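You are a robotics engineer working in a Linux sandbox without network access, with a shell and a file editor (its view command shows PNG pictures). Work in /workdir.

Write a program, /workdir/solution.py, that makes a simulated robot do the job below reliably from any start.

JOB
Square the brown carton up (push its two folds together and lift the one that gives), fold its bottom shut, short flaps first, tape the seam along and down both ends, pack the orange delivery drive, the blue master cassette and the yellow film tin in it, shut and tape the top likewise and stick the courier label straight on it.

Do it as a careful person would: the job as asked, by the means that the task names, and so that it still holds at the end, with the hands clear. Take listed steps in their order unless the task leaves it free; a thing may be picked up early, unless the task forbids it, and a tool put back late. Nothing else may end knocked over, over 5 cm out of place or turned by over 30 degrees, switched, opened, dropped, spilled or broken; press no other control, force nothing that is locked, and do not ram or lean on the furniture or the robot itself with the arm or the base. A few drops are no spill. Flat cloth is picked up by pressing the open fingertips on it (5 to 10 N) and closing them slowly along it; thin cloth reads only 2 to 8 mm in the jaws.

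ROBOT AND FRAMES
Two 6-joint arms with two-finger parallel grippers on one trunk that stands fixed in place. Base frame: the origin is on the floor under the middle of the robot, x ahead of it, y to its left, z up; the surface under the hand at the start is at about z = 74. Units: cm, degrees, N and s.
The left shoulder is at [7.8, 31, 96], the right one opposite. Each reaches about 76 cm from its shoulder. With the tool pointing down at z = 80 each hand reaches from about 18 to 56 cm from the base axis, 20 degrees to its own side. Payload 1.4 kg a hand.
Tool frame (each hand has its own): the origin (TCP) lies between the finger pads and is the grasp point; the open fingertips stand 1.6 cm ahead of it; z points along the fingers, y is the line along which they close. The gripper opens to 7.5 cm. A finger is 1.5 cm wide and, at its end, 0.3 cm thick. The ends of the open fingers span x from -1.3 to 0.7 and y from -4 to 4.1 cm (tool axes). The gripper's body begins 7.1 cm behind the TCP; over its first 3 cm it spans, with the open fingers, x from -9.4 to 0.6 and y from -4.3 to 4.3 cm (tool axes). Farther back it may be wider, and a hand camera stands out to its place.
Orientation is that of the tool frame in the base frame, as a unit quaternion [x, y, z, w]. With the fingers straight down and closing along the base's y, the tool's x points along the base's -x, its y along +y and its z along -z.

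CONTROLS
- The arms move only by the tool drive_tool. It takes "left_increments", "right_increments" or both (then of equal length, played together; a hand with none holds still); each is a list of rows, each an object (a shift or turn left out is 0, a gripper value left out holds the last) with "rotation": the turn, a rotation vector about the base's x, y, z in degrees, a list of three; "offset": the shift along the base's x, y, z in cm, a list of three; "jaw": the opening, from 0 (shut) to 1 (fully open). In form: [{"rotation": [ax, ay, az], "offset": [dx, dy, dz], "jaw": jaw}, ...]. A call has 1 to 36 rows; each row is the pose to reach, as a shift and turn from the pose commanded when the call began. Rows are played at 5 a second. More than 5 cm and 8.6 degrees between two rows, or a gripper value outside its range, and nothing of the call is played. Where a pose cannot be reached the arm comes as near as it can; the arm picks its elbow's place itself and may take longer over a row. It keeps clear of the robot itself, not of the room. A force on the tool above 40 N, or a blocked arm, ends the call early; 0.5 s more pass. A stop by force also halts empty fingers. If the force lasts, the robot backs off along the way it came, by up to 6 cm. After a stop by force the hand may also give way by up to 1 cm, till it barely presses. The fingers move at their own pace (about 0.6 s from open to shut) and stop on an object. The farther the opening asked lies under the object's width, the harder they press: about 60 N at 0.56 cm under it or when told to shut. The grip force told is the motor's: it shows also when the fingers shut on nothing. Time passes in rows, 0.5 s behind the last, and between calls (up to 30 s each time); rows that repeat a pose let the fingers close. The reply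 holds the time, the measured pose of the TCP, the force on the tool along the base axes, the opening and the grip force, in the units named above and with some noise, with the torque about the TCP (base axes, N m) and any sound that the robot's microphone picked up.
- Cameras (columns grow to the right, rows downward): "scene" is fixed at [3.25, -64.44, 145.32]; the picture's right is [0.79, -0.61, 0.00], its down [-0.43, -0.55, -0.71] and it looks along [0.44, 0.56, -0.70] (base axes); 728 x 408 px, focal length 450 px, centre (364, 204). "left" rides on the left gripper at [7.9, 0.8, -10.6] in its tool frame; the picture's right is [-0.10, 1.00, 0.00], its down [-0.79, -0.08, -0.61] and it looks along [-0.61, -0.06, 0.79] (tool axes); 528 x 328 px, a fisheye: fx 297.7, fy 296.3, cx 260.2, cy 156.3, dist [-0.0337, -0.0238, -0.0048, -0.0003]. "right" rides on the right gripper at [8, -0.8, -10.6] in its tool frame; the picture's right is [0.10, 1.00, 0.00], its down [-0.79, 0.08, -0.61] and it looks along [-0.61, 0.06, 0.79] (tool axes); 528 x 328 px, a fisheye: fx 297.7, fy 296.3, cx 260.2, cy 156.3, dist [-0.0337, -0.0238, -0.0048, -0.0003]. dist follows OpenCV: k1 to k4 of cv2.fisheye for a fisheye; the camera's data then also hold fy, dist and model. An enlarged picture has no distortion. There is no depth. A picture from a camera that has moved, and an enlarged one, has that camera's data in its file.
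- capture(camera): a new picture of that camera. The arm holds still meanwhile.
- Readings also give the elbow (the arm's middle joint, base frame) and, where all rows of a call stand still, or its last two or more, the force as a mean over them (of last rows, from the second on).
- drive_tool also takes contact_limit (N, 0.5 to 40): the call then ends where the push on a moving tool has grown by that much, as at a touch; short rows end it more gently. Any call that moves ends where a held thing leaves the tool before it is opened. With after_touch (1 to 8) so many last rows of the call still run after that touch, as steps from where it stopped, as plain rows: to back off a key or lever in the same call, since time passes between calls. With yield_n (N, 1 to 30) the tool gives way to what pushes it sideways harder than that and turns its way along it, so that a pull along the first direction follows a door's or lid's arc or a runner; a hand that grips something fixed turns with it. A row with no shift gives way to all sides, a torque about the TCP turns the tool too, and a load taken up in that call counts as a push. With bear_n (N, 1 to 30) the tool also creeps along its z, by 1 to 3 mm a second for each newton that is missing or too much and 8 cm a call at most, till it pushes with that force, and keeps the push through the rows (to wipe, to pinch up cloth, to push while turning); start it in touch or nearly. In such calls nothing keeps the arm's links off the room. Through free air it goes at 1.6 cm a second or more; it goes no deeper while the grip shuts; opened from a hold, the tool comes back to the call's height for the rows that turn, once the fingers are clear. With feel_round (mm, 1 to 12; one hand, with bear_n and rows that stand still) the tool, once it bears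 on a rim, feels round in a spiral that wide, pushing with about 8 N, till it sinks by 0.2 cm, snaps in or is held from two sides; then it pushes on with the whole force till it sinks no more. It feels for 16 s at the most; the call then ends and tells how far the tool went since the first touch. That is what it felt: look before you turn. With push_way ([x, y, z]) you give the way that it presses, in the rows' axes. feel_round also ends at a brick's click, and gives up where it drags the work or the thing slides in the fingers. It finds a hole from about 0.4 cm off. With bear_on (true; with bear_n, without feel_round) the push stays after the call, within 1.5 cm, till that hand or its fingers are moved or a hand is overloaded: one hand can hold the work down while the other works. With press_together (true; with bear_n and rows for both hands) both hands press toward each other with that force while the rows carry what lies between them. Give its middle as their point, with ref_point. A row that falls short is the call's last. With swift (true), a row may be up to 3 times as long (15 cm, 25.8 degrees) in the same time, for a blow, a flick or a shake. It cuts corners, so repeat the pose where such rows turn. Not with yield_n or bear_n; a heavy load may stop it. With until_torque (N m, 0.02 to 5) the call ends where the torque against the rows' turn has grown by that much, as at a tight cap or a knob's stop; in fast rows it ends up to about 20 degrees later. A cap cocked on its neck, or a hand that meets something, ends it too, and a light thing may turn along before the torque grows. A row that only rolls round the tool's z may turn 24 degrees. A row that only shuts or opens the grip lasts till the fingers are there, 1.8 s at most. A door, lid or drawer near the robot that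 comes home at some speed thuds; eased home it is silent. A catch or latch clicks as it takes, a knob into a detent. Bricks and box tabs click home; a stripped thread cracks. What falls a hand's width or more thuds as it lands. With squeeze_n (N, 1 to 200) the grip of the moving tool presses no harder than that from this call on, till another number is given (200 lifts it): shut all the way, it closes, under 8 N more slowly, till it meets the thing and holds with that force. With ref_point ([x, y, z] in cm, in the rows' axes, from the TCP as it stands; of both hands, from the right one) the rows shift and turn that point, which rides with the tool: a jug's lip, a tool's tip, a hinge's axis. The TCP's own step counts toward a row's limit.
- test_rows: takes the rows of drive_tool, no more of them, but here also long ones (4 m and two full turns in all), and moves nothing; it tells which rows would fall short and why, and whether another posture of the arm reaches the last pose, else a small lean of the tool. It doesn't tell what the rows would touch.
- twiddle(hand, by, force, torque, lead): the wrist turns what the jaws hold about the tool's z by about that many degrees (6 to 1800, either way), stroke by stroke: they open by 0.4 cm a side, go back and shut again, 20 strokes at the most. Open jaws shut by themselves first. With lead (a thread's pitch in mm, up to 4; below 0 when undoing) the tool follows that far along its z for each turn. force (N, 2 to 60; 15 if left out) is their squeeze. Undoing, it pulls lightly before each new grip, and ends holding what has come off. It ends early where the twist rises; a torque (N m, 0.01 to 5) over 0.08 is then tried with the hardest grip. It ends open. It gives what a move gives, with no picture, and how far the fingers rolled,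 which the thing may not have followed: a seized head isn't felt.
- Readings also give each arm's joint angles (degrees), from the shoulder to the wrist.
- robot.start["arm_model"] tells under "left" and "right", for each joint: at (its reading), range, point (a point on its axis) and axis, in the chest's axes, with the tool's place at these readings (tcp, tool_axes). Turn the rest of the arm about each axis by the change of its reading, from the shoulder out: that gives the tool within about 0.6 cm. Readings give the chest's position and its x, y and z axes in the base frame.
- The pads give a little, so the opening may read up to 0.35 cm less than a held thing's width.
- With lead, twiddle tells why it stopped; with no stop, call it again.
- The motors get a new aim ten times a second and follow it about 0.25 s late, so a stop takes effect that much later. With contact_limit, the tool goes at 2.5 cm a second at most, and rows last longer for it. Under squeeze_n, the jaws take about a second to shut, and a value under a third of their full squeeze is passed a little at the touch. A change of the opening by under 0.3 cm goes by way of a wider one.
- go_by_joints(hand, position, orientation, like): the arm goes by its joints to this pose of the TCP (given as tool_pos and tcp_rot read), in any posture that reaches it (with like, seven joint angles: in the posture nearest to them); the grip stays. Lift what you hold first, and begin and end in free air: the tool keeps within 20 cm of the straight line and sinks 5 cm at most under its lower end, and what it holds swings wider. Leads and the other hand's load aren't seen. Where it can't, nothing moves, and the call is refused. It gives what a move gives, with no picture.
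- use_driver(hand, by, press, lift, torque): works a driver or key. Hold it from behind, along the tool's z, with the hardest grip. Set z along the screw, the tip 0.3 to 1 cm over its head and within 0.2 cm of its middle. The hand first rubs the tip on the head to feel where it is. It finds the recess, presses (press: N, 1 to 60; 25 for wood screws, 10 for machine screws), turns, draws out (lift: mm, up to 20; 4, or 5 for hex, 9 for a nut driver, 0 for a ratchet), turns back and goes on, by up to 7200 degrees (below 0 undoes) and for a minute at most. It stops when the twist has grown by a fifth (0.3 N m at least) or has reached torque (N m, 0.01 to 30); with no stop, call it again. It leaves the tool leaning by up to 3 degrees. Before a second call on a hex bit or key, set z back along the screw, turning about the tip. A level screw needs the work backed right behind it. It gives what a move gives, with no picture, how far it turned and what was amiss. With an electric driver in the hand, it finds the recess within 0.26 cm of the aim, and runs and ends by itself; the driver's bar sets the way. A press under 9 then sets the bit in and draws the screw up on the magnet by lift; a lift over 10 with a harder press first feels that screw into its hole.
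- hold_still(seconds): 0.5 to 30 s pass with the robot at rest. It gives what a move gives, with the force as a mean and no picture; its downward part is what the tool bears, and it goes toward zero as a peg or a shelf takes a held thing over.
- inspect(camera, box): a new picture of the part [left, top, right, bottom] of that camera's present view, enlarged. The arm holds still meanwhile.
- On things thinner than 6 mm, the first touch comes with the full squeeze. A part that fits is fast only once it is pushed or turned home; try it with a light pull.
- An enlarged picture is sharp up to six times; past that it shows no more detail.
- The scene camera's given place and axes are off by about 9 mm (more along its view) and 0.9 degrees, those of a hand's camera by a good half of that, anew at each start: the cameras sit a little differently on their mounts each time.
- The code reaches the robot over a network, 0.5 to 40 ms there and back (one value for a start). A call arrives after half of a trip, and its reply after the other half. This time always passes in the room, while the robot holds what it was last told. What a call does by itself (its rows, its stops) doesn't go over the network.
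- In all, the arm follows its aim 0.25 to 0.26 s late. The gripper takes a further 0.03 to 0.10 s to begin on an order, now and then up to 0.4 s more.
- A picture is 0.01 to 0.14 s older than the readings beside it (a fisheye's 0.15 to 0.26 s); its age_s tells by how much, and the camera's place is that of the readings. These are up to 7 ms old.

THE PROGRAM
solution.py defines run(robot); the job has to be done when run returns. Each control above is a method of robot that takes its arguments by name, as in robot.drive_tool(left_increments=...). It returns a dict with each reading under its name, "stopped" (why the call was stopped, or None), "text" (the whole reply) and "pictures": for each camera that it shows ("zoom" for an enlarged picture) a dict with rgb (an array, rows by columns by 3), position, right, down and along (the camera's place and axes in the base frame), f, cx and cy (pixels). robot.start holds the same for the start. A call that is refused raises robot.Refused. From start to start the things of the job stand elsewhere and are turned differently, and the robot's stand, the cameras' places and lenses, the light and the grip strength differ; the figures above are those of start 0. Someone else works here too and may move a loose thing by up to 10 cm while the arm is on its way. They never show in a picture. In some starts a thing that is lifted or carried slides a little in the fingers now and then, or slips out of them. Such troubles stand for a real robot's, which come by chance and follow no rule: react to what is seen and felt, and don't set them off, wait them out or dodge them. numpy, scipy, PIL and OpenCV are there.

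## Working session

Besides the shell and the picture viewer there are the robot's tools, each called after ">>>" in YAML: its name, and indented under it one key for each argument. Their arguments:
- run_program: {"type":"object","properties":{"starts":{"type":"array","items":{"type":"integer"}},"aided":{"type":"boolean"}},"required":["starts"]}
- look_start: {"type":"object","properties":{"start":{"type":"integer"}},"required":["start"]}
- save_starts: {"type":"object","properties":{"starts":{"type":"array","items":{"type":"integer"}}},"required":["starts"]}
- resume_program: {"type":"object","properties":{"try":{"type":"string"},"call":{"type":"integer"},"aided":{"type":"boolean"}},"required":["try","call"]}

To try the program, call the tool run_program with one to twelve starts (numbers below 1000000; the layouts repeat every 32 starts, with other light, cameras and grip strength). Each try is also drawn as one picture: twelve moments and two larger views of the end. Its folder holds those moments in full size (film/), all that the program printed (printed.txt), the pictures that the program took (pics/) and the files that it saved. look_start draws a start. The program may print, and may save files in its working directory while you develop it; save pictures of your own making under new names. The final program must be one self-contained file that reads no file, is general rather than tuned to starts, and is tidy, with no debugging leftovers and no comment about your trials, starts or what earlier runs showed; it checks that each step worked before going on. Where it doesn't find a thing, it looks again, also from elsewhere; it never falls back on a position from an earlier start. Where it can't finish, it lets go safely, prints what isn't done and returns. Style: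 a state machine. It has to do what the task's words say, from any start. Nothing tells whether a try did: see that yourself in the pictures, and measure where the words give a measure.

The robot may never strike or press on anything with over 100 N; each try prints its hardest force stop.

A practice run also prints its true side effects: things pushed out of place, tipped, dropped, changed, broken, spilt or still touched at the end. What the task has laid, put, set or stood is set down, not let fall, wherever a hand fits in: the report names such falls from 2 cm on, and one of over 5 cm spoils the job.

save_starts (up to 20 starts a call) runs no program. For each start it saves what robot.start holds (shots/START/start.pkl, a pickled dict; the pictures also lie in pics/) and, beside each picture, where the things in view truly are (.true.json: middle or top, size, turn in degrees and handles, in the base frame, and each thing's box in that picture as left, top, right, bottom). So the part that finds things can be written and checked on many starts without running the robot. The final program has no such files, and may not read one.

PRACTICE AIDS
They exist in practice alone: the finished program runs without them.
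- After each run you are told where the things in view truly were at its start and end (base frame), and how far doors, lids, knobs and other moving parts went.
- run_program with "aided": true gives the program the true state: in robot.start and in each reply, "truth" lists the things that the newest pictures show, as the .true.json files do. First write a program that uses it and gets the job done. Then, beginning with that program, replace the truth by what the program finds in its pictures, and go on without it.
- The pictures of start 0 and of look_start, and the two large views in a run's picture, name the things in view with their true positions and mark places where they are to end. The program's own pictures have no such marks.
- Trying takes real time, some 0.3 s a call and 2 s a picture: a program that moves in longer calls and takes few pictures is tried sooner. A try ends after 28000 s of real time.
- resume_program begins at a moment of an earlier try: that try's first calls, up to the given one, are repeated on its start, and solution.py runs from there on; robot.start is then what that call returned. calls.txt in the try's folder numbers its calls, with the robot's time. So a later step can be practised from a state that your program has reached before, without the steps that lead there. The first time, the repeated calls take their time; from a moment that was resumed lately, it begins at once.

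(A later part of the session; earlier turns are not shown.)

View /tmp/endsZ.png

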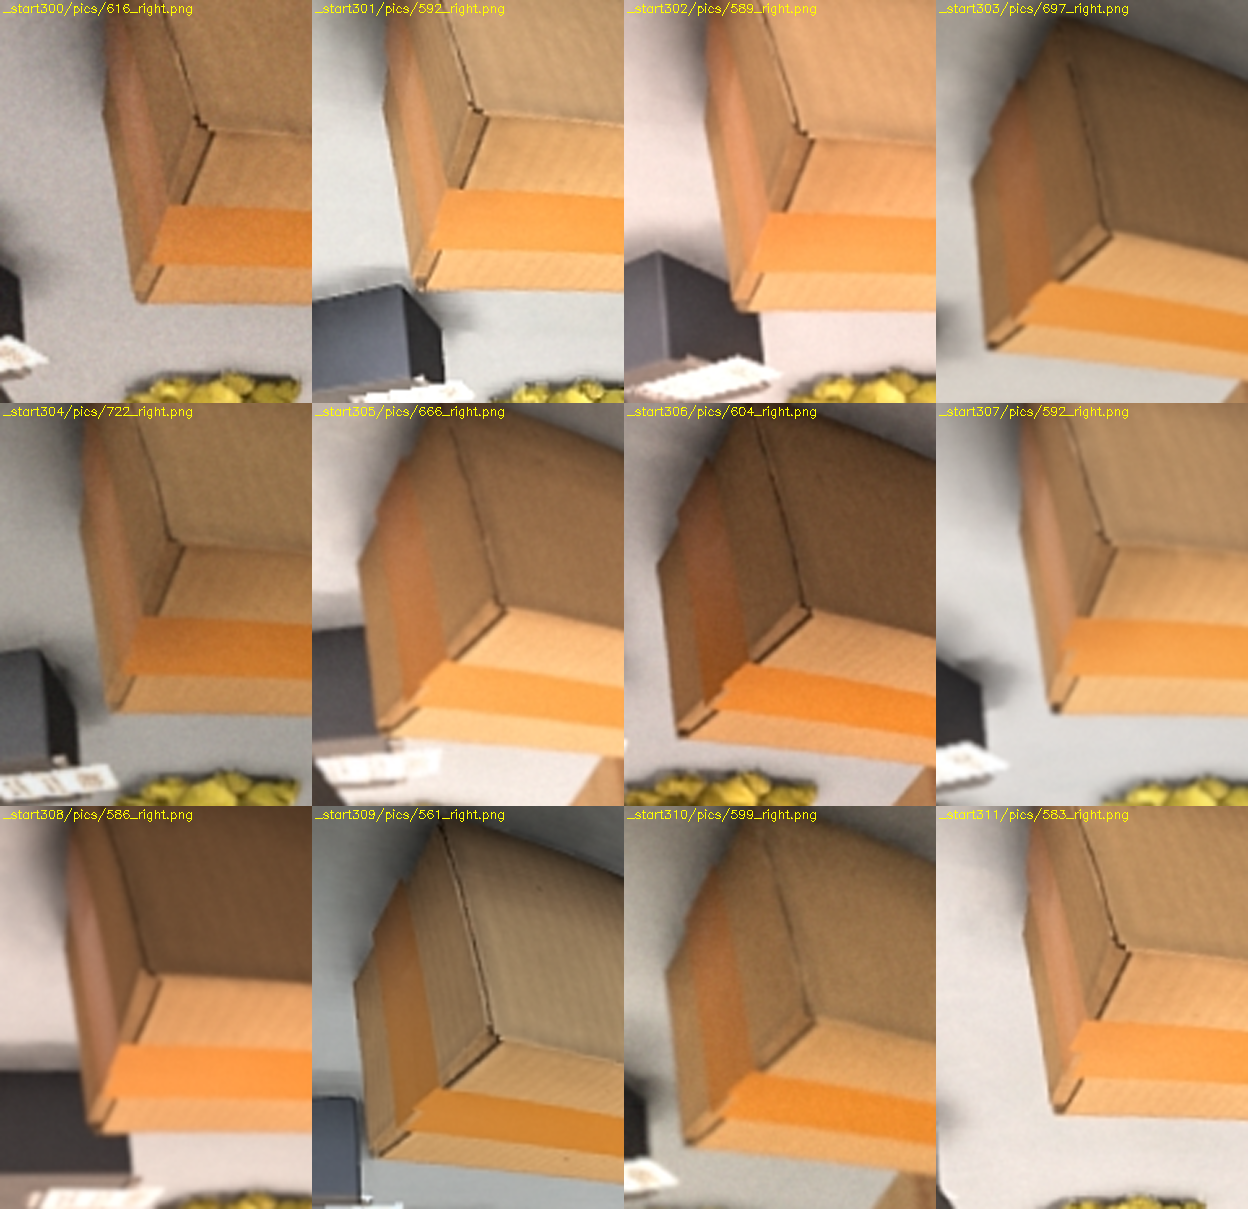

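>>> run_program:
  starts: [312,313,314,315,316,317,318,319,320,321,322,323]

```text
start 312: the program ran to its end; ended at 825 s after 596 calls; force stops 0; side effects: none; picture: runs/090_start312/film.png
truly, at the start (base frame, cm): brown carton middle [37.9, -4.3, 74.2], turned -99.0 degrees; orange delivery drive middle [32.3, 31.7, 75.0], turned -48.0 degrees; brown carton inside top [33.7, -3.6, 80.8], turned -99.0 degrees; blue master cassette middle [38.2, 15.9, 74.8], turned -71.0 degrees; yellow film tin middle [50.0, 13.3, 75.0], turned -53.0 degrees; courier label middle [60.8, 24.4, 81.5], turned -90.0 degrees; brown carton left bottom flap middle [30.8, 0.4, 74.8], turned to 0.0 degrees (shut 90.0, open 0.0); brown carton front bottom flap middle [29.9, -3.0, 74.2], turned to 0.0 degrees (shut 90.0, open 0.0); brown carton left wall middle [38.4, -0.8, 74.8], turned to 2.0 degrees (shut 90.0, open 0.0); brown carton back bottom flap middle [27.8, -15.8, 75.0], turned to 0.0 degrees (shut 90.0, open 0.0); brown carton back wall middle [35.8, -17.1, 75.0], turned to 178.0 degrees (shut 90.0, open 0.0); brown carton right bottom flap middle [27.6, -19.3, 74.4], turned to -0.0 degrees (shut 90.0, open 0.0); brown carton left top flap middle [46.1, -2.1, 74.8], turned to 0.0 degrees (shut 90.0, open 0.0); brown carton front top flap middle [45.9, -5.6, 74.2], turned to 0.0 degrees (shut 90.0, open 0.0); brown carton right wall middle [35.2, -20.6, 74.4], turned to 2.0 degrees (shut 90.0, open 0.0); brown carton back top flap middle [43.8, -18.4, 75.0], turned to 0.0 degrees (shut 90.0, open 0.0)
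truly, at the end (base frame, cm): brown carton middle [41.5, -9.5, 79.0], turned 155.0 degrees; courier label middle [45.4, -3.7, 84.0], turned -114.0 degrees; red tape gun middle [44.6, -36.9, 76.9], turned 1.0 degrees; brown carton front top flap middle [42.9, -6.5, 83.8], turned to 90.3 degrees (shut 90.0, open 0.0); brown carton right top flap middle [38.1, -0.4, 83.4], turned to 89.9 degrees (shut 90.0, open 0.0); brown carton front bottom flap middle [42.9, -6.5, 74.2], turned to 90.0 degrees (shut 90.0, open 0.0); label feeder middle [64.0, 24.4, 77.7], turned -90.0 degrees; yellow t-shirt middle [47.8, 66.3, 77.2], its own corners (two of the hem, then the upper outer ends) [[45.4, 63.6, 74.1], [46.4, 69.4, 74.1], [44.9, 75.4, 74.1], [52.4, 61.6, 74.1]], the middle of its top edge [49.0, 68.0, 79.8], 20% lying open; brown carton left wall middle [53.5, -7.7, 79.0], turned to 89.1 degrees (shut 90.0, open 0.0); brown carton right wall middle [35.0, 0.9, 79.0], turned to 89.1 degrees (shut 90.0, open 0.0); brown carton back top flap middle [45.6, -0.3, 83.8], turned to 90.3 degrees (shut 90.0, open 0.0); brown carton back wall middle [47.0, 2.7, 79.0], turned to 90.9 degrees (shut 90.0, open 0.0)
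truly, parts that move: brown carton left bottom flap turns from 90 (shut) to 0 (open) degrees: 0 at the start, 0 to 158.6 on the way, 89.8 at the end; brown carton front bottom flap turns from 90 (shut) to 0 (open) degrees: 0 at the start, -3.2 to 90.6 on the way, 90 at the end; brown carton left wall turns from 90 (shut) to 0 (open) degrees: 2 at the start, 2 to 113.2 on the way, 89.1 at the end; brown carton back bottom flap turns from 90 (shut) to 0 (open) degrees: 0 at the start, -2 to 90.6 on the way, 90 at the end; brown carton back wall turns from 90 (shut) to 0 (open) degrees: 178 at the start, 66.8 to 178 on the way, 90.9 at the end; brown carton right bottom flap turns from 90 (shut) to 0 (open) degrees: -0 at the start, -0 to 157.7 on the way, 89.8 at the end; brown carton left top flap turns from 90 (shut) to 0 (open) degrees: 0 at the start, 0 to 156.8 on the way, 89.9 at the end; brown carton front top flap turns from 90 (shut) to 0 (open) degrees: 0 at the start, -1.5 to 90.4 on the way, 90.3 at the end

start 313: the program ran to its end; ended at 834 s after 597 calls; force stops 0; side effects: none; picture: runs/090_start313/film.png
truly, at the start (base frame, cm): brown carton middle [40.7, -15.2, 74.2], turned -114.0 degrees; orange delivery drive middle [35.6, 14.0, 75.0], turned 77.0 degrees; brown carton inside top [36.8, -13.5, 80.8], turned -114.0 degrees; blue master cassette middle [45.5, 14.1, 74.8], turned -80.0 degrees; yellow film tin middle [44.2, 3.1, 75.0], turned 170.0 degrees; courier label middle [57.2, 10.2, 81.5], turned -71.0 degrees; brown carton back wall middle [35.3, -27.0, 75.0], turned to 178.0 degrees (shut 90.0, open 0.0); brown carton back bottom flap middle [27.9, -23.6, 75.0], turned to 0.0 degrees (shut 90.0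, open 0.0); brown carton front bottom flap middle [33.3, -11.8, 74.2], turned to 0.0 degrees (shut 90.0, open 0.0); brown carton left bottom flap middle [35.1, -8.8, 74.8], turned to 0.0 degrees (shut 90.0, open 0.0); brown carton left wall middle [42.1, -12.0, 74.8], turned to 2.0 degrees (shut 90.0, open 0.0); brown carton right bottom flap middle [26.8, -27.0, 74.4], turned to -0.0 degrees (shut 90.0, open 0.0); brown carton right wall middle [33.8, -30.2, 74.4], turned to 2.0 degrees (shut 90.0, open 0.0); brown carton back top flap middle [42.7, -30.4, 75.0], turned to 0.0 degrees (shut 90.0, open 0.0); brown carton front top flap middle [48.1, -18.6, 74.2], turned to 0.0 degrees (shut 90.0, open 0.0); brown carton left top flap middle [49.2, -15.2, 74.8], turned to 0.0 degrees (shut 90.0, open 0.0)
truly, at the end (base frame, cm): brown carton middle [45.9, 2.1, 79.0], turned -26.0 degrees; courier label middle [44.5, -4.5, 84.0], turned -115.0 degrees; red tape gun middle [45.9, -46.6, 76.9], turned 3.0 degrees; brown carton back wall middle [40.6, -10.1, 79.0], turned to 93.0 degrees (shut 90.0, open 0.0); brown carton back top flap middle [42.0, -7.1, 83.8], turned to 90.2 degrees (shut 90.0, open 0.0); yellow t-shirt middle [52.8, 56.3, 77.2], its own corners (two of the hem, then the upper outer ends) [[50.4, 53.6, 74.1], [51.4, 59.4, 74.1], [49.9, 65.4, 74.1], [57.4, 51.6, 74.1]], the middle of its top edge [54.0, 58.0, 79.8], 20% lying open; brown carton back bottom flap middle [42.0, -7.1, 74.2], turned to 90.0 degrees (shut 90.0, open 0.0); brown carton left top flap middle [37.1, -0.8, 83.4], turned to 90.0 degrees (shut 90.0, open 0.0); brown carton right wall middle [52.4, -8.5, 79.0], turned to 87.0 degrees (shut 90.0, open 0.0); brown carton front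 top flap middle [44.4, -0.8, 83.8], turned to 90.3 degrees (shut 90.0, open 0.0); brown carton left wall middle [34.1, 0.5, 79.0], turned to 87.0 degrees (shut 90.0, open 0.0); label feeder middle [60.3, 11.3, 77.7], turned -71.0 degrees; carton leaflet middle [74.5, -26.5, 87.3], turned -87.0 degrees
truly, parts that move: brown carton back wall turns from 90 (shut) to 0 (open) degrees: 178 at the start, 68.4 to 178 on the way, 93 at the end; brown carton back bottom flap turns from 90 (shut) to 0 (open) degrees: 0 at the start, -1.8 to 90.7 on the way, 90 at the end; brown carton front bottom flap turns from 90 (shut) to 0 (open) degrees: 0 at the start, -2.7 to 90.6 on the way, 90.2 at the end; brown carton left bottom flap turns from 90 (shut) to 0 (open) degrees: 0 at the start, 0 to 158.9 on the way, 91.4 at the end; brown carton left wall turns from 90 (shut) to 0 (open) degrees: 2 at the start, 2 to 111.6 on the way, 87 at the end; brown carton right bottom flap turns from 90 (shut) to 0 (open) degrees: -0 at the start, -0 to 158 on the way, 89.8 at the end; brown carton right wall turns from 90 (shut) to 0 (open) degrees: 2 at the start, 2 to 111.6 on the way, 87 at the end; brown carton back top flap turns from 90 (shut) to 0 (open) degrees: 0 at the start, -1.4 to 90.4 on the way, 90.2 at the end

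start 314: the program ran to its end; ended at 854 s after 613 calls; force stops 0; side effects: none; picture: runs/090_start314/film.png
truly, at the start (base frame, cm): brown carton middle [49.8, -23.1, 74.2], turned -79.0 degrees; orange delivery drive middle [36.8, 9.5, 75.0], turned -60.0 degrees; brown carton inside top [45.7, -23.9, 80.8], turned -79.0 degrees; blue master cassette middle [42.1, -2.0, 74.8], turned -179.0 degrees; yellow film tin middle [51.8, 7.8, 75.0], turned 96.0 degrees; courier label middle [63.2, 5.7, 81.5], turned -66.0 degrees; brown carton left bottom flap middle [41.5, -21.1, 74.8], turned to 0.0 degrees (shut 90.0, open 0.0); brown carton front bottom flap middle [41.8, -24.6, 74.2], turned to 0.0 degrees (shut 90.0, open 0.0); yellow t-shirt middle [52.8, 46.3, 77.2], its own corners (two of the hem, then the upper outer ends) [[50.4, 43.6, 74.1], [51.4, 49.4, 74.1], [49.9, 55.4, 74.1], [57.4, 41.6, 74.1]], the middle of its top edge [54.0, 48.0, 79.8], 20% lying open; brown carton left wall middle [49.1, -19.7, 74.8], turned to 2.0 degrees (shut 90.0, open 0.0); brown carton back bottom flap middle [44.3, -37.4, 75.0], turned to 0.0 degrees (shut 90.0, open 0.0); brown carton left top flap middle [56.7, -18.2, 74.8], turned to 0.0 degrees (shut 90.0, open 0.0); brown carton back wall middle [52.3, -35.9, 75.0], turned to 178.0 degrees (shut 90.0, open 0.0); brown carton front top flap middle [57.8, -21.6, 74.2], turned to 0.0 degrees (shut 90.0, open 0.0); brown carton back top flap middle [60.3, -34.3, 75.0], turned to 0.0 degrees (shut 90.0, open 0.0)
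truly, at the end (base frame, cm): brown carton middle [46.0, 1.7, 79.0], turned -26.0 degrees; courier label middle [44.5, -4.7, 84.0], turned -115.0 degrees; yellow t-shirt middle [52.8, 46.3, 77.2], its own corners (two of the hem, then the upper outer ends) [[50.4, 43.6, 74.1], [51.4, 49.4, 74.1], [49.9, 55.4, 74.1], [57.4, 41.6, 74.1]], the middle of its top edge [54.0, 48.0, 79.8], 20% lying open; brown carton back wall middle [40.7, -10.6, 79.0], turned to 93.0 degrees (shut 90.0, open 0.0); brown carton back top flap middle [42.1, -7.6, 83.8], turned to 90.2 degrees (shut 90.0, open 0.0); red tape gun middle [49.2, -55.5, 76.9], turned -6.0 degrees; brown carton back bottom flap middle [42.1, -7.6, 74.2], turned to 90.0 degrees (shut 90.0, open 0.0); brown carton left top flap middle [37.2, -1.3, 83.4], turned to 90.0 degrees (shut 90.0, open 0.0); brown carton right wall middle [52.5, -9.0, 79.0], turned to 87.0 degrees (shut 90.0, open 0.0); brown carton front top flap middle [44.5, -1.3, 83.8], turned to 90.3 degrees (shut 90.0, open 0.0); brown carton left wall middle [34.2, 0.0, 79.0], turned to 87.0 degrees (shut 90.0, open 0.0); carton leaflet middle [76.2, -31.4, 87.3], turned -90.0 degrees
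truly, parts that move: brown carton left bottom flap turns from 90 (shut) to 0 (open) degrees: 0 at the start, 0 to 159.2 on the way, 89.8 at the end; brown carton front bottom flap turns from 90 (shut) to 0 (open) degrees: 0 at the start, -3 to 90.5 on the way, 90 at the end; brown carton left wall turns from 90 (shut) to 0 (open) degrees: 2 at the start, 2 to 112.2 on the way, 87 at the end; brown carton back bottom flap turns from 90 (shut) to 0 (open) degrees: 0 at the start, -1.9 to 90.5 on the way, 90 at the end; brown carton left top flap turns from 90 (shut) to 0 (open) degrees: 0 at the start, 0 to 158.7 on the way, 90 at the end; brown carton back wall turns from 90 (shut) to 0 (open) degrees: 178 at the start, 67.8 to 178 on the way, 93 at the end; brown carton front top flap turns from 90 (shut) to 0 (open) degrees: 0 at the start, -2.1 to 90.4 on the way, 90.3 at the end; brown carton back top flap turns from 90 (shut) to 0 (open) degrees: 0 at the start, -1.4 to 90.4 on the way, 90.2 at the end

start 315: the program ran to its end; ended at 1031 s after 714 calls; force stops 0; side effects: none; picture: runs/090_start315/film.png
truly, at the start (base frame, cm): brown carton middle [45.3, -11.0, 74.2], turned -86.0 degrees; orange delivery drive middle [44.4, 7.1, 75.0], turned -75.0 degrees; brown carton inside top [41.1, -11.3, 80.8], turned -86.0 degrees; blue master cassette middle [57.3, 5.3, 74.8], turned 113.0 degrees; yellow film tin middle [55.7, 22.7, 75.0], turned -143.0 degrees; courier label middle [77.0, 11.0, 81.5], turned -114.0 degrees; brown carton left bottom flap middle [37.3, -8.1, 74.8], turned to 0.0 degrees (shut 90.0, open 0.0); brown carton front bottom flap middle [37.2, -11.6, 74.2], turned to 0.0 degrees (shut 90.0,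 open 0.0); brown carton back bottom flap middle [38.2, -24.6, 75.0], turned to 0.0 degrees (shut 90.0, open 0.0); brown carton left wall middle [45.1, -7.5, 74.8], turned to 2.0 degrees (shut 90.0, open 0.0); brown carton back wall middle [46.3, -24.0, 75.0], turned to 178.0 degrees (shut 90.0, open 0.0); brown carton left top flap middle [52.8, -6.9, 74.8], turned to 0.0 degrees (shut 90.0, open 0.0); brown carton front top flap middle [53.4, -10.4, 74.2], turned to 0.0 degrees (shut 90.0, open 0.0); brown carton back top flap middle [54.4, -23.3, 75.0], turned to 0.0 degrees (shut 90.0, open 0.0)
truly, at the end (base frame, cm): brown carton middle [49.3, 2.7, 79.0], turned -32.0 degrees; courier label middle [46.5, -3.9, 84.0], turned -121.0 degrees; brown carton back wall middle [42.4, -8.8, 79.0], turned to 91.6 degrees (shut 90.0, open 0.0); red tape gun middle [58.2, -44.0, 76.9], turned 7.0 degrees; brown carton back top flap middle [44.2, -6.0, 83.8], turned to 90.2 degrees (shut 90.0, open 0.0); brown carton right top flap middle [51.6, -6.8, 83.4], turned to 90.0 degrees (shut 90.0, open 0.0); brown carton left wall middle [37.2, 2.4, 79.0], turned to 88.4 degrees (shut 90.0, open 0.0); brown carton left top flap middle [40.1, 0.7, 83.4], turned to 90.0 degrees (shut 90.0, open 0.0); brown carton right wall middle [54.5, -8.5, 79.0], turned to 88.4 degrees (shut 90.0, open 0.0); brown carton front top flap middle [47.5, -0.1, 83.8], turned to 90.3 degrees (shut 90.0, open 0.0); yellow t-shirt middle [62.8, 56.3, 77.2], its own corners (two of the hem, then the upper outer ends) [[60.4, 53.6, 74.1], [61.4, 59.4, 74.1], [59.9, 65.4, 74.1], [67.4, 51.6, 74.1]], the middle of its top edge [64.0, 58.0, 79.8], 20% lying open
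truly, parts that move: brown carton left bottom flap turns from 90 (shut) to 0 (open) degrees: 0 at the start, 0 to 161.6 on the way, 89.9 at the end; brown carton front bottom flap turns from 90 (shut) to 0 (open) degrees: 0 at the start, -2.5 to 90.7 on the way, 90 at the end; brown carton back bottom flap turns from 90 (shut) to 0 (open) degrees: 0 at the start, -1.7 to 90.7 on the way, 90 at the end; brown carton left wall turns from 90 (shut) to 0 (open) degrees: 2 at the start, 2 to 113.1 on the way, 88.4 at the end; brown carton back wall turns from 90 (shut) to 0 (open) degrees: 178 at the start, 66.9 to 178 on the way, 91.6 at the end; brown carton left top flap turns from 90 (shut) to 0 (open) degrees: 0 at the start, 0 to 157.1 on the way, 90 at the end; brown carton front top flap turns from 90 (shut) to 0 (open) degrees: 0 at the start, -1.4 to 90.4 on the way, 90.3 at the end; brown carton back top flap turns from 90 (shut) to 0 (open) degrees: 0 at the start, -0.7 to 90.4 on the way, 90.2 at the end
long_flaps: a flap did not fold

start 316: the program ran to its end; ended at 878 s after 648 calls; force stops 0; side effects: none; picture: runs/090_start316/film.png
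truly, at the start (base frame, cm): brown carton middle [46.5, -0.7, 74.2], turned -78.0 degrees; orange delivery drive middle [40.5, 17.7, 75.0], turned -87.0 degrees; brown carton inside top [42.4, -1.5, 80.8], turned -78.0 degrees; blue master cassette middle [55.4, 30.9, 74.8], turned -168.0 degrees; yellow film tin middle [55.0, 18.8, 75.0], turned 102.0 degrees; courier label middle [73.4, 18.2, 81.5], turned -84.0 degrees; brown carton front bottom flap middle [38.6, -2.3, 74.2], turned to 0.0 degrees (shut 90.0, open 0.0); brown carton left bottom flap middle [38.2, 1.2, 74.8], turned to 0.0 degrees (shut 90.0, open 0.0); brown carton back bottom flap middle [41.2, -15.0, 75.0], turned to 0.0 degrees (shut 90.0, open 0.0); brown carton right bottom flap middle [42.3, -18.4, 74.4], turned to -0.0 degrees (shut 90.0, open 0.0); brown carton left wall middle [45.8, 2.8, 74.8], turned to 2.0 degrees (shut 90.0, open 0.0); brown carton back wall middle [49.2, -13.4, 75.0], turned to 178.0 degrees (shut 90.0, open 0.0); brown carton right wall middle [49.9, -16.9, 74.4], turned to 2.0 degrees (shut 90.0, open 0.0); brown carton left top flap middle [53.4, 4.3, 74.8], turned to 0.0 degrees (shut 90.0, open 0.0); brown carton front top flap middle [54.5, 1.0, 74.2], turned to 0.0 degrees (shut 90.0, open 0.0); brown carton back top flap middle [57.1, -11.7, 75.0], turned to 0.0 degrees (shut 90.0, open 0.0)
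truly, at the end (base frame, cm): brown carton middle [46.1, 1.4, 79.0], turned -26.0 degrees; courier label middle [44.6, -4.8, 84.0], turned -115.0 degrees; red tape gun middle [54.6, -30.7, 76.9], turned -3.0 degrees; brown carton back wall middle [40.8, -10.9, 79.0], turned to 93.0 degrees (shut 90.0, open 0.0); brown carton back top flap middle [42.3, -7.9, 83.8], turned to 90.1 degrees (shut 90.0, open 0.0); brown carton left top flap middle [37.4, -1.6, 83.4], turned to 90.0 degrees (shut 90.0, open 0.0); brown carton back bottom flap middle [42.3, -7.9, 74.2], turned to 90.0 degrees (shut 90.0, open 0.0); brown carton right wall middle [52.6, -9.3, 79.0], turned to 87.0 degrees (shut 90.0, open 0.0); brown carton front top flap middle [44.7, -1.6, 83.8], turned to 90.3 degrees (shut 90.0, open 0.0); brown carton left wall middle [34.3, -0.3, 79.0], turned to 87.0 degrees (shut 90.0, open 0.0); yellow t-shirt middle [57.8, 66.3, 77.2], its own corners (two of the hem, then the upper outer ends) [[55.4, 63.6, 74.1], [56.4, 69.4, 74.1], [54.9, 75.4, 74.1], [62.4, 61.6, 74.1]], the middle of its top edge [59.0, 68.0, 79.8], 20% lying open
truly, parts that move: brown carton front bottom flap turns from 90 (shut) to 0 (open) degrees: 0 at the start, -2.8 to 90.5 on the way, 90 at the end; brown carton left bottom flap turns from 90 (shut) to 0 (open) degrees: 0 at the start, 0 to 159.4 on the way, 90 at the end; brown carton back bottom flap turns from 90 (shut) to 0 (open) degrees: 0 at the start, -1.9 to 90.5 on the way, 90 at the end; brown carton right bottom flap turns from 90 (shut) to 0 (open) degrees: -0 at the start, -0 to 157.9 on the way, 89.8 at the end; brown carton left wall turns from 90 (shut) to 0 (open) degrees: 2 at the start, 2 to 112 on the way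, 87 at the end; brown carton back wall turns from 90 (shut) to 0 (open) degrees: 178 at the start, 68 to 178 on the way, 93 at the end; brown carton right wall turns from 90 (shut) to 0 (open) degrees: 2 at the start, 2 to 112 on the way, 87 at the end; brown carton left top flap turns from 90 (shut) to 0 (open) degrees: 0 at the start, 0 to 159.4 on the way, 90 at the end
put_in: stopped in row 9 (left hand): the held thing left the tool; the commanded pose is now the measured one

start 317: the program ran to its end; ended at 1088 s after 802 calls; force stops 1, the hardest at 40 N; side effects: none; picture: runs/090_start317/film.png
truly, at the start (base frame, cm): brown carton middle [46.0, -18.8, 74.2], turned -97.0 degrees; orange delivery drive middle [39.2, 13.2, 75.0], turned -65.0 degrees; brown carton inside top [41.8, -18.3, 80.8], turned -97.0 degrees; blue master cassette middle [59.1, 8.8, 74.8], turned -100.0 degrees; yellow film tin middle [61.5, -2.7, 75.0], turned -174.0 degrees; courier label middle [69.5, 4.3, 81.5], turned -85.0 degrees; brown carton front bottom flap middle [37.9, -17.8, 74.2], turned to 0.0 degrees (shut 90.0, open 0.0); brown carton back bottom flap middle [36.4, -30.7, 75.0], turned to 0.0 degrees (shut 90.0, open 0.0); brown carton left bottom flap middle [38.7, -14.4, 74.8], turned to 0.0 degrees (shut 90.0, open 0.0); brown carton right bottom flap middle [36.3, -34.3, 74.4], turned to -0.0 degrees (shut 90.0, open 0.0); brown carton back wall middle [44.4, -31.7, 75.0], turned to 178.0 degrees (shut 90.0, open 0.0); brown carton left wall middle [46.4, -15.3, 74.8], turned to 2.0 degrees (shut 90.0, open 0.0); brown carton right wall middle [44.0, -35.2, 74.4], turned to 2.0 degrees (shut 90.0, open 0.0); brown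 carton front top flap middle [54.0, -19.7, 74.2], turned to 0.0 degrees (shut 90.0, open 0.0); brown carton left top flap middle [54.1, -16.2, 74.8], turned to 0.0 degrees (shut 90.0, open 0.0); brown carton back top flap middle [52.5, -32.6, 75.0], turned to 0.0 degrees (shut 90.0, open 0.0)
truly, at the end (base frame, cm): brown carton middle [46.0, -18.8, 74.2], turned -97.0 degrees; orange delivery drive middle [39.2, 13.2, 75.0], turned -65.0 degrees; brown carton inside top [41.8, -18.3, 80.8], turned -97.0 degrees; yellow film tin middle [61.8, -0.3, 75.0], turned 178.0 degrees; courier label middle [69.5, 4.3, 81.5], turned -85.0 degrees; brown carton back bottom flap middle [36.4, -30.7, 75.0], turned to 0.0 degrees (shut 90.0, open 0.0); brown carton left bottom flap middle [38.7, -14.4, 74.8], turned to 0.0 degrees (shut 90.0, open 0.0); brown carton right bottom flap middle [36.3, -34.3, 74.4], turned to -0.0 degrees (shut 90.0, open 0.0); brown carton front bottom flap middle [37.9, -17.8, 74.2], turned to 0.0 degrees (shut 90.0, open 0.0); brown carton back wall middle [44.4, -31.7, 75.0], turned to 178.0 degrees (shut 90.0, open 0.0); brown carton left wall middle [46.4, -15.3, 74.8], turned to 2.0 degrees (shut 90.0, open 0.0); brown carton right wall middle [44.0, -35.2, 74.4], turned to 2.0 degrees (shut 90.0, open 0.0); brown carton left top flap middle [54.1, -16.2, 74.8], turned to 0.0 degrees (shut 90.0, open 0.0); brown carton back top flap middle [52.5, -32.6, 75.0], turned to 0.0 degrees (shut 90.0, open 0.0); brown carton right top flap middle [51.7, -36.1, 74.4], turned to -0.0 degrees (shut 90.0, open 0.0); brown carton front top flap middle [54.0, -19.7, 74.2], turned to 0.0 degrees (shut 90.0, open 0.0)
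truly, parts that move: brown carton front bottom flap turns from 90 (shut) to 0 (open) degrees: 0 at the start, 0 to 0 on the way, 0 at the end; brown carton back bottom flap turns from 90 (shut) to 0 (open) degrees: 0 at the start, 0 to 0 on the way, 0 at the end; brown carton left bottom flap turns from 90 (shut) to 0 (open) degrees: 0 at the start, 0 to 0 on the way, 0 at the end; brown carton right bottom flap turns from 90 (shut) to 0 (open) degrees: -0 at the start, -0 to -0 on the way, -0 at the end; brown carton back wall turns from 90 (shut) to 0 (open) degrees: 178 at the start, 178 to 178 on the way, 178 at the end; brown carton left wall turns from 90 (shut) to 0 (open) degrees: 2 at the start, 2 to 2 on the way, 2 at the end; brown carton right wall turns from 90 (shut) to 0 (open) degrees: 2 at the start, 2 to 2 on the way, 2 at the end; brown carton front top flap turns from 90 (shut) to 0 (open) degrees: 0 at the start, 0 to 0 on the way, 0 at the end
clear: stopped in row 4 (right hand): the force on the tool passed its limit at 40 N (the readings are from after the stop); the commanded pose is now the measured one
clear: the film tin could not be slid within reach
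clear: the film tin could not be slid within reach
clear: the film tin could not be slid within reach
clear: the film tin could not be slid within reach
clear: the film tin could not be slid within reach
Not done: clear and the steps after it.

start 318: the program ran to its end; ended at 931 s after 654 calls; force stops 0; side effects: none; picture: runs/090_start318/film.png
truly, at the start (base frame, cm): brown carton middle [40.2, -17.9, 74.2], turned -81.0 degrees; orange delivery drive middle [36.1, 0.2, 75.0], turned 141.0 degrees; brown carton inside top [36.1, -18.6, 80.8], turned -81.0 degrees; blue master cassette middle [49.3, 4.0, 74.8], turned 41.0 degrees; yellow film tin middle [30.0, 14.8, 75.0], turned 71.0 degrees; courier label middle [58.7, 2.8, 81.5], turned -94.0 degrees; yellow t-shirt middle [47.8, 51.3, 77.2], its own corners (two of the hem, then the upper outer ends) [[45.4, 48.6, 74.1], [46.4, 54.4, 74.1], [44.9, 60.4, 74.1], [52.4, 46.6, 74.1]], the middle of its top edge [49.0, 53.0, 79.8], 20% lying open; brown carton left bottom flap middle [32.0, -15.7, 74.8], turned to 0.0 degrees (shut 90.0, open 0.0); brown carton front bottom flap middle [32.2, -19.3, 74.2], turned to 0.0 degrees (shut 90.0, open 0.0); brown carton left wall middle [39.6, -14.5, 74.8], turned to 2.0 degrees (shut 90.0, open 0.0); brown carton back bottom flap middle [34.3, -32.1, 75.0], turned to 0.0 degrees (shut 90.0, open 0.0); brown carton back wall middle [42.3, -30.8, 75.0], turned to 178.0 degrees (shut 90.0, open 0.0); brown carton right bottom flap middle [35.2, -35.5, 74.4], turned to -0.0 degrees (shut 90.0, open 0.0); brown carton left top flap middle [47.3, -13.2, 74.8], turned to 0.0 degrees (shut 90.0, open 0.0); brown carton front top flap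 middle [48.2, -16.6, 74.2], turned to 0.0 degrees (shut 90.0, open 0.0); brown carton back top flap middle [50.3, -29.5, 75.0], turned to 0.0 degrees (shut 90.0, open 0.0)
truly, at the end (base frame, cm): brown carton middle [46.2, -0.1, 79.0], turned -26.0 degrees; courier label middle [44.0, -6.4, 84.0], turned -119.0 degrees; red tape gun middle [43.9, -48.5, 76.9], turned 13.0 degrees; yellow t-shirt middle [47.8, 51.3, 77.2], its own corners (two of the hem, then the upper outer ends) [[45.4, 48.6, 74.1], [46.4, 54.4, 74.1], [44.9, 60.4, 74.1], [52.4, 46.6, 74.1]], the middle of its top edge [49.0, 53.0, 79.8], 20% lying open; brown carton back wall middle [40.9, -12.3, 79.0], turned to 93.0 degrees (shut 90.0, open 0.0); brown carton back top flap middle [42.3, -9.3, 83.8], turned to 90.2 degrees (shut 90.0, open 0.0); brown carton left top flap middle [37.4, -3.0, 83.4], turned to 90.0 degrees (shut 90.0, open 0.0); brown carton back bottom flap middle [42.3, -9.3, 74.2], turned to 90.0 degrees (shut 90.0, open 0.0); brown carton right wall middle [52.7, -10.7, 79.0], turned to 87.0 degrees (shut 90.0, open 0.0); brown carton front top flap middle [44.7, -3.0, 83.8], turned to 90.3 degrees (shut 90.0, open 0.0); brown carton left wall middle [34.4, -1.7, 79.0], turned to 87.0 degrees (shut 90.0, open 0.0); carton leaflet middle [72.3, -31.3, 87.3], turned -89.0 degrees
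truly, parts that move: brown carton left bottom flap turns from 90 (shut) to 0 (open) degrees: 0 at the start, 0 to 159.4 on the way, 89.6 at the end; brown carton front bottom flap turns from 90 (shut) to 0 (open) degrees: 0 at the start, -2 to 90.6 on the way, 90 at the end; brown carton left wall turns from 90 (shut) to 0 (open) degrees: 2 at the start, 2 to 112.2 on the way, 87 at the end; brown carton back bottom flap turns from 90 (shut) to 0 (open) degrees: 0 at the start, -3 to 90.7 on the way, 90 at the end; brown carton back wall turns from 90 (shut) to 0 (open) degrees: 178 at the start, 67.8 to 178 on the way, 93 at the end; brown carton right bottom flap turns from 90 (shut) to 0 (open) degrees: -0 at the start, -0 to 157.8 on the way, 89.8 at the end; brown carton left top flap turns from 90 (shut) to 0 (open) degrees: 0 at the start, 0 to 159.3 on the way, 90 at the end; brown carton front top flap turns from 90 (shut) to 0 (open) degrees: 0 at the start, -1.4 to 90.4 on the way, 90.3 at the end
square_up: the carton did not open

start 319: the program ran to its end; ended at 819 s after 590 calls; force stops 0; side effects: none; picture: runs/090_start319/film.png
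truly, at the start (base frame, cm): orange delivery drive middle [39.9, 23.5, 75.0], turned 110.0 degrees; brown carton inside top [46.9, -5.4, 80.8], turned -122.0 degrees; blue master cassette middle [36.7, 11.4, 74.8], turned -22.0 degrees; yellow film tin middle [49.3, 25.4, 75.0], turned -93.0 degrees; courier label middle [58.0, 14.4, 81.5], turned -75.0 degrees; brown carton back bottom flap middle [36.7, -14.4, 75.0], turned to 0.0 degrees (shut 90.0, open 0.0); brown carton right bottom flap middle [35.2, -17.5, 74.4], turned to -0.0 degrees (shut 90.0, open 0.0); brown carton front bottom flap middle [43.5, -3.3, 74.2], turned to 0.0 degrees (shut 90.0, open 0.0); brown carton left bottom flap middle [45.7, -0.5, 74.8], turned to 0.0 degrees (shut 90.0, open 0.0); brown carton back wall middle [43.6, -18.6, 75.0], turned to 178.0 degrees (shut 90.0, open 0.0); brown carton right wall middle [41.7, -21.6, 74.4], turned to 2.0 degrees (shut 90.0, open 0.0); brown carton left wall middle [52.3, -4.6, 74.8], turned to 2.0 degrees (shut 90.0, open 0.0); label feeder middle [61.2, 15.2, 77.7], turned -75.0 degrees; brown carton back top flap middle [50.5, -22.9, 75.0], turned to 0.0 degrees (shut 90.0, open 0.0); brown carton right top flap middle [48.3, -25.7, 74.4], turned to -0.0 degrees (shut 90.0, open 0.0); brown carton front top flap middle [57.3, -11.9, 74.2], turned to 0.0 degrees (shut 90.0, open 0.0)
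truly, at the end (base frame, cm): brown carton middle [46.7, 2.0, 79.0], turned -27.0 degrees; courier label middle [45.0, -4.4, 84.0], turned -116.0 degrees; red tape gun middle [45.6, -39.9, 76.9], turned 2.0 degrees; brown carton back wall middle [41.3, -10.2, 79.0], turned to 93.0 degrees (shut 90.0, open 0.0); brown carton back top flap middle [42.8, -7.3, 83.8], turned to 90.2 degrees (shut 90.0, open 0.0); brown carton right top flap middle [50.1, -7.4, 83.4], turned to 90.4 degrees (shut 90.0, open 0.0); yellow t-shirt middle [52.8, 61.3, 77.2], its own corners (two of the hem, then the upper outer ends) [[50.4, 58.6, 74.1], [51.4, 64.4, 74.1], [49.9, 70.4, 74.1], [57.4, 56.6, 74.1]], the middle of its top edge [54.0, 63.0, 79.8], 20% lying open; brown carton back bottom flap middle [42.8, -7.3, 74.2], turned to 90.0 degrees (shut 90.0, open 0.0); brown carton left top flap middle [37.9, -0.9, 83.4], turned to 90.0 degrees (shut 90.0, open 0.0); brown carton right wall middle [53.1, -8.7, 79.0], turned to 87.0 degrees (shut 90.0, open 0.0); brown carton front top flap middle [45.2, -1.0, 83.8], turned to 90.3 degrees (shut 90.0, open 0.0); brown carton left wall middle [34.9, 0.4, 79.0], turned to 87.0 degrees (shut 90.0, open 0.0); label feeder middle [61.2, 15.2, 77.7], turned -75.0 degrees
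truly, parts that move: brown carton back bottom flap turns from 90 (shut) to 0 (open) degrees: 0 at the start, -3 to 90.7 on the way, 90 at the end; brown carton right bottom flap turns from 90 (shut) to 0 (open) degrees: -0 at the start, -0 to 158.6 on the way, 89.8 at the end; brown carton front bottom flap turns from 90 (shut) to 0 (open) degrees: 0 at the start, -2.2 to 90.6 on the way, 90.2 at the end; brown carton left bottom flap turns from 90 (shut) to 0 (open) degrees: 0 at the start, 0 to 159.1 on the way, 89.8 at the end; brown carton back wall turns from 90 (shut) to 0 (open) degrees: 178 at the start, 67.7 to 178 on the way, 93 at the end; brown carton right wall turns from 90 (shut) to 0 (open) degrees: 2 at the start, 2 to 112.3 on the way, 87 at the end; brown carton left wall turns from 90 (shut) to 0 (open) degrees: 2 at the start, 2 to 112.3 on the way, 87 at the end; brown carton back top flap turns from 90 (shut) to 0 (open) degrees: 0 at the start, -1.3 to 90.4 on the way, 90.2 at the end

start 320: the program ran to its end; ended at 2011 s after 1528 calls; force stops 0; side effects: cc gun on the floor; picture: runs/090_start320/film.png
truly, at the start (base frame, cm): brown carton middle [39.5, -16.2, 74.2], turned -121.0 degrees; orange delivery drive middle [34.5, 9.1, 75.0], turned -132.0 degrees; brown carton inside top [35.9, -14.0, 80.8], turned -121.0 degrees; blue master cassette middle [55.0, -1.7, 74.8], turned 68.0 degrees; yellow film tin middle [45.7, 2.4, 75.0], turned -41.0 degrees; courier label middle [58.1, 12.9, 81.5], turned -97.0 degrees; brown carton back wall middle [32.8, -27.3, 75.0], turned to 178.0 degrees (shut 90.0, open 0.0); brown carton left wall middle [41.3, -13.2, 74.8], turned to 2.0 degrees (shut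 90.0, open 0.0); brown carton back top flap middle [39.8, -31.5, 75.0], turned to 0.0 degrees (shut 90.0, open 0.0); brown carton front top flap middle [46.5, -20.4, 74.2], turned to 0.0 degrees (shut 90.0, open 0.0); brown carton left top flap middle [48.0, -17.2, 74.8], turned to 0.0 degrees (shut 90.0, open 0.0); brown carton back bottom flap middle [25.9, -23.1, 75.0], turned to 0.0 degrees (shut 90.0, open 0.0); brown carton right wall middle [31.0, -30.4, 74.4], turned to 2.0 degrees (shut 90.0, open 0.0); brown carton front bottom flap middle [32.6, -12.0, 74.2], turned to 0.0 degrees (shut 90.0, open 0.0); brown carton left bottom flap middle [34.7, -9.2, 74.8], turned to 0.0 degrees (shut 90.0, open 0.0); brown carton right top flap middle [37.7, -34.3, 74.4], turned to -0.0 degrees (shut 90.0, open 0.0)
truly, at the end (base frame, cm): brown carton middle [40.0, -3.7, 79.0], turned 127.0 degrees; blue master cassette middle [43.8, -2.3, 77.6], turned 132.0 degrees; courier label middle [58.1, 12.9, 81.5], turned -97.0 degrees; brown carton front top flap middle [42.1, -2.1, 85.8], turned to 53.1 degrees (shut 90.0, open 0.0); brown carton left top flap middle [49.3, -5.1, 83.5], turned to 87.8 degrees (shut 90.0, open 0.0); brown carton back top flap middle [48.4, 2.9, 85.8], turned to 53.1 degrees (shut 90.0, open 0.0); brown carton left wall middle [51.4, -7.7, 79.0], turned to 88.5 degrees (shut 90.0, open 0.0); brown carton right top flap middle [41.2, 5.9, 83.5], turned to 87.8 degrees (shut 90.0, open 0.0); brown carton right wall middle [39.2, 8.6, 79.0], turned to 88.5 degrees (shut 90.0, open 0.0); brown carton back wall middle [50.5, 4.5, 79.0], turned to 91.5 degrees (shut 90.0, open 0.0); label feeder middle [61.4, 12.5, 77.7], turned -97.0 degrees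; carton leaflet middle [72.9, -21.5, 87.3], turned -90.0 degrees; yellow t-shirt middle [47.8, 56.3, 77.2], its own corners (two of the hem, then the upper outer ends) [[45.4, 53.6, 74.1], [46.4, 59.4, 74.1], [44.9, 65.4, 74.1], [52.4, 51.6, 74.1]], the middle of its top edge [49.0, 58.0, 79.8], 20% lying open
truly, parts that move: brown carton back wall turns from 90 (shut) to 0 (open) degrees: 178 at the start, 63.5 to 178 on the way, 91.5 at the end; brown carton left wall turns from 90 (shut) to 0 (open) degrees: 2 at the start, 2 to 116.5 on the way, 88.5 at the end; brown carton back top flap turns from 90 (shut) to 0 (open) degrees: 0 at the start, -1.2 to 90.4 on the way, 53.1 at the end; brown carton front top flap turns from 90 (shut) to 0 (open) degrees: 0 at the start, -4.9 to 90.4 on the way, 53.1 at the end; brown carton left top flap turns from 90 (shut) to 0 (open) degrees: 0 at the start, 0 to 158.2 on the way, 87.8 at the end; brown carton back bottom flap turns from 90 (shut) to 0 (open) degrees: 0 at the start, -1.8 to 90.6 on the way, 90 at the end; brown carton right wall turns from 90 (shut) to 0 (open) degrees: 2 at the start, 2 to 116.5 on the way, 88.5 at the end; brown carton front bottom flap turns from 90 (shut) to 0 (open) degrees: 0 at the start, -4.5 to 90.7 on the way, 90 at the end
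square_up: the carton did not open
short_flaps: a flap did not fold
short_flaps: a flap did not fold
tape: the tape gun is held up
tape: the tape gun is held up
tape: the tape gun is held up
tape: the tape gun is held up
tape: stopped in row 9 (right hand): the held thing left the tool; the commanded pose is now the measured one
take_gun: the tape gun was not found
take_gun: the tape gun was not found
take_gun: the tape gun was not found
take_gun: the tape gun was not found
take_gun: the tape gun was not found
take_gun: the tape gun was not found
Not done: take_gun and the steps after it.

start 321: the program ran to its end; ended at 809 s after 572 calls; force stops 1, the hardest at 40 N; side effects: none; picture: runs/090_start321/film.png
truly, at the start (base frame, cm): brown carton middle [38.0, -11.9, 74.2], turned -103.0 degrees; orange delivery drive middle [31.9, 6.8, 75.0], turned -97.0 degrees; brown carton inside top [33.9, -11.0, 80.8], turned -103.0 degrees; blue master cassette middle [43.5, 7.5, 74.8], turned 37.0 degrees; yellow film tin middle [38.3, 23.0, 75.0], turned -98.0 degrees; courier label middle [58.1, 11.6, 81.5], turned -97.0 degrees; brown carton back bottom flap middle [27.2, -22.8, 75.0], turned to 0.0 degrees (shut 90.0, open 0.0); brown carton front bottom flap middle [30.0, -10.1, 74.2], turned to 0.0 degrees (shut 90.0, open 0.0); brown carton left bottom flap middle [31.2, -6.8, 74.8], turned to 0.0 degrees (shut 90.0, open 0.0); brown carton back wall middle [35.1, -24.6, 75.0], turned to 178.0 degrees (shut 90.0, open 0.0); brown carton right bottom flap middle [26.8, -26.3, 74.4], turned to -0.0 degrees (shut 90.0, open 0.0); brown carton left wall middle [38.7, -8.5, 74.8], turned to 2.0 degrees (shut 90.0, open 0.0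); brown carton right wall middle [34.3, -28.0, 74.4], turned to 2.0 degrees (shut 90.0, open 0.0); brown carton back top flap middle [43.1, -26.4, 75.0], turned to 0.0 degrees (shut 90.0, open 0.0); brown carton front top flap middle [45.9, -13.7, 74.2], turned to 0.0 degrees (shut 90.0, open 0.0); brown carton left top flap middle [46.3, -10.2, 74.8], turned to 0.0 degrees (shut 90.0, open 0.0)
truly, at the end (base frame, cm): brown carton middle [45.7, 1.8, 79.0], turned -27.0 degrees; courier label middle [44.1, -5.0, 84.0], turned -118.0 degrees; red tape gun middle [44.7, -42.3, 76.9], turned 3.0 degrees; yellow t-shirt middle [47.8, 56.3, 77.2], its own corners (two of the hem, then the upper outer ends) [[45.4, 53.6, 74.1], [46.4, 59.4, 74.1], [44.9, 65.4, 74.1], [52.4, 51.6, 74.1]], the middle of its top edge [49.0, 58.0, 79.8], 20% lying open; brown carton back wall middle [40.3, -10.5, 79.0], turned to 93.0 degrees (shut 90.0, open 0.0); brown carton back top flap middle [41.8, -7.5, 83.8], turned to 90.2 degrees (shut 90.0, open 0.0); brown carton right top flap middle [49.1, -7.6, 83.4], turned to 90.0 degrees (shut 90.0, open 0.0); brown carton back bottom flap middle [41.8, -7.5, 74.2], turned to 90.0 degrees (shut 90.0, open 0.0); brown carton right wall middle [52.1, -8.9, 79.0], turned to 87.0 degrees (shut 90.0, open 0.0); brown carton left top flap middle [36.9, -1.1, 83.4], turned to 90.0 degrees (shut 90.0, open 0.0); brown carton front top flap middle [44.2, -1.2, 83.8], turned to 90.3 degrees (shut 90.0, open 0.0); brown carton left wall middle [33.9, 0.2, 79.0], turned to 87.0 degrees (shut 90.0, open 0.0); label feeder middle [61.4, 11.2, 77.7], turned -98.0 degrees; carton leaflet middle [72.9, -21.5, 87.3], turned -90.0 degrees
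truly, parts that move: brown carton back bottom flap turns from 90 (shut) to 0 (open) degrees: 0 at the start, -4.6 to 90.6 on the way, 90 at the end; brown carton front bottom flap turns from 90 (shut) to 0 (open) degrees: 0 at the start, -2.3 to 90.6 on the way, 90.4 at the end; brown carton left bottom flap turns from 90 (shut) to 0 (open) degrees: 0 at the start, 0 to 159.8 on the way, 89.6 at the end; brown carton back wall turns from 90 (shut) to 0 (open) degrees: 178 at the start, 66.8 to 178 on the way, 93 at the end; brown carton right bottom flap turns from 90 (shut) to 0 (open) degrees: -0 at the start, -0 to 157.6 on the way, 89.8 at the end; brown carton left wall turns from 90 (shut) to 0 (open) degrees: 2 at the start, 2 to 113.2 on the way, 87 at the end; brown carton right wall turns from 90 (shut) to 0 (open) degrees: 2 at the start, 2 to 113.2 on the way, 87 at the end; brown carton back top flap turns from 90 (shut) to 0 (open) degrees: 0 at the start, -1.5 to 90.4 on the way, 90.2 at the end

start 322: the program ran to its end; ended at 713 s after 693 calls; force stops 6, the hardest at 40 N; side effects: none; picture: runs/090_start322/film.png
truly, at the start (base frame, cm): brown carton middle [39.4, -21.0, 74.2], turned -83.0 degrees; orange delivery drive middle [31.7, -2.7, 75.0], turned -84.0 degrees; brown carton inside top [35.2, -21.5, 80.8], turned -83.0 degrees; blue master cassette middle [40.3, -2.5, 74.8], turned -101.0 degrees; yellow film tin middle [49.2, -4.3, 75.0], turned 149.0 degrees; courier label middle [57.5, 8.2, 81.5], turned -79.0 degrees; brown carton back wall middle [40.9, -33.9, 75.0], turned to 178.0 degrees (shut 90.0, open 0.0); brown carton back bottom flap middle [32.8, -34.9, 75.0], turned to 0.0 degrees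 (shut 90.0, open 0.0); brown carton front bottom flap middle [31.3, -22.0, 74.2], turned to 0.0 degrees (shut 90.0, open 0.0); brown carton left bottom flap middle [31.3, -18.4, 74.8], turned to 0.0 degrees (shut 90.0, open 0.0); brown carton left wall middle [39.0, -17.5, 74.8], turned to 2.0 degrees (shut 90.0, open 0.0); brown carton right bottom flap middle [33.6, -38.3, 74.4], turned to -0.0 degrees (shut 90.0, open 0.0); brown carton right wall middle [41.3, -37.4, 74.4], turned to 2.0 degrees (shut 90.0, open 0.0); brown carton back top flap middle [49.0, -33.0, 75.0], turned to 0.0 degrees (shut 90.0, open 0.0); brown carton front top flap middle [47.5, -20.1, 74.2], turned to 0.0 degrees (shut 90.0, open 0.0); brown carton left top flap middle [46.7, -16.6, 74.8], turned to 0.0 degrees (shut 90.0, open 0.0)
truly, at the end (base frame, cm): brown carton middle [39.4, -21.0, 74.2], turned -83.0 degrees; orange delivery drive middle [30.4, 24.5, 75.0], turned -107.0 degrees; brown carton inside top [35.2, -21.5, 80.8], turned -83.0 degrees; blue master cassette middle [43.7, 28.2, 74.8], turned -87.0 degrees; yellow film tin middle [49.1, -4.0, 75.0], turned 142.0 degrees; courier label middle [57.5, 8.2, 81.5], turned -79.0 degrees; brown carton left bottom flap middle [31.3, -18.4, 74.8], turned to 0.0 degrees (shut 90.0, open 0.0); brown carton left wall middle [39.0, -17.5, 74.8], turned to 2.0 degrees (shut 90.0, open 0.0); brown carton back bottom flap middle [32.8, -34.9, 75.0], turned to 0.0 degrees (shut 90.0, open 0.0); brown carton front bottom flap middle [31.3, -22.0, 74.2], turned to 0.0 degrees (shut 90.0, open 0.0); brown carton right bottom flap middle [33.6, -38.3, 74.4], turned to -0.0 degrees (shut 90.0, open 0.0); brown carton left top flap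 middle [46.7, -16.6, 74.8], turned to 0.0 degrees (shut 90.0, open 0.0); brown carton back wall middle [40.9, -33.9, 75.0], turned to 178.0 degrees (shut 90.0, open 0.0); brown carton right wall middle [41.3, -37.4, 74.4], turned to 2.0 degrees (shut 90.0, open 0.0); brown carton front top flap middle [47.5, -20.1, 74.2], turned to 0.0 degrees (shut 90.0, open 0.0); brown carton back top flap middle [49.0, -33.0, 75.0], turned to 0.0 degrees (shut 90.0, open 0.0)
truly, parts that move: brown carton back wall turns from 90 (shut) to 0 (open) degrees: 178 at the start, 178 to 178 on the way, 178 at the end; brown carton back bottom flap turns from 90 (shut) to 0 (open) degrees: 0 at the start, 0 to 0 on the way, 0 at the end; brown carton front bottom flap turns from 90 (shut) to 0 (open) degrees: 0 at the start, 0 to 0 on the way, 0 at the end; brown carton left bottom flap turns from 90 (shut) to 0 (open) degrees: 0 at the start, 0 to 0 on the way, 0 at the end; brown carton left wall turns from 90 (shut) to 0 (open) degrees: 2 at the start, 2 to 2 on the way, 2 at the end; brown carton right bottom flap turns from 90 (shut) to 0 (open) degrees: -0 at the start, -0 to -0 on the way, -0 at the end; brown carton right wall turns from 90 (shut) to 0 (open) degrees: 2 at the start, 2 to 2 on the way, 2 at the end; brown carton back top flap turns from 90 (shut) to 0 (open) degrees: 0 at the start, 0 to 0 on the way, 0 at the end
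clear: stopped in row 3 (left hand): the force on the tool passed its limit at 40 N (the readings are from after the stop); the commanded pose is now the measured one
clear: stopped in row 3 (left hand): the force on the tool passed its limit at 40 N (the readings are from after the stop); the commanded pose is now the measured one
clear: stopped in row 3 (left hand): the force on the tool passed its limit at 40 N (the readings are from after the stop); the commanded pose is now the measured one
clear: stopped in row 3 (left hand): the force on the tool passed its limit at 40 N (the readings are from after the stop); the commanded pose is now the measured one
clear: stopped in row 3 (left hand): the force on the tool passed its limit at 40 N (the readings are from after the stop); the commanded pose is now the measured one
clear: stopped in row 3 (left hand): the force on the tool passed its limit at 40 N (the readings are from after the stop); the commanded pose is now the measured one
Not done: clear and the steps after it.

start 323: the program ran to its end; ended at 846 s after 612 calls; force stops 0; side effects: none; picture: runs/090_start323/film.png
truly, at the start (base frame, cm): brown carton middle [37.7, -13.8, 74.2], turned -84.0 degrees; orange delivery drive middle [43.4, 7.9, 75.0], turned -42.0 degrees; brown carton inside top [33.5, -14.2, 80.8], turned -84.0 degrees; blue master cassette middle [49.4, 21.2, 74.8], turned -108.0 degrees; yellow film tin middle [61.1, -10.7, 75.0], turned -32.0 degrees; courier label middle [58.8, 19.6, 81.5], turned -76.0 degrees; brown carton left wall middle [37.3, -10.3, 74.8], turned to 2.0 degrees (shut 90.0, open 0.0); brown carton front bottom flap middle [29.6, -14.7, 74.2], turned to 0.0 degrees (shut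 90.0, open 0.0); brown carton left bottom flap middle [29.6, -11.1, 74.8], turned to 0.0 degrees (shut 90.0, open 0.0); brown carton back wall middle [39.1, -26.7, 75.0], turned to 178.0 degrees (shut 90.0, open 0.0); brown carton back bottom flap middle [31.1, -27.6, 75.0], turned to 0.0 degrees (shut 90.0, open 0.0); brown carton front top flap middle [45.8, -12.8, 74.2], turned to 0.0 degrees (shut 90.0, open 0.0); brown carton left top flap middle [45.0, -9.4, 74.8], turned to 0.0 degrees (shut 90.0, open 0.0); brown carton back top flap middle [47.2, -25.8, 75.0], turned to 0.0 degrees (shut 90.0, open 0.0); brown carton right wall middle [39.5, -30.2, 74.4], turned to 2.0 degrees (shut 90.0, open 0.0); brown carton right bottom flap middle [31.8, -31.0, 74.4], turned to -0.0 degrees (shut 90.0, open 0.0)
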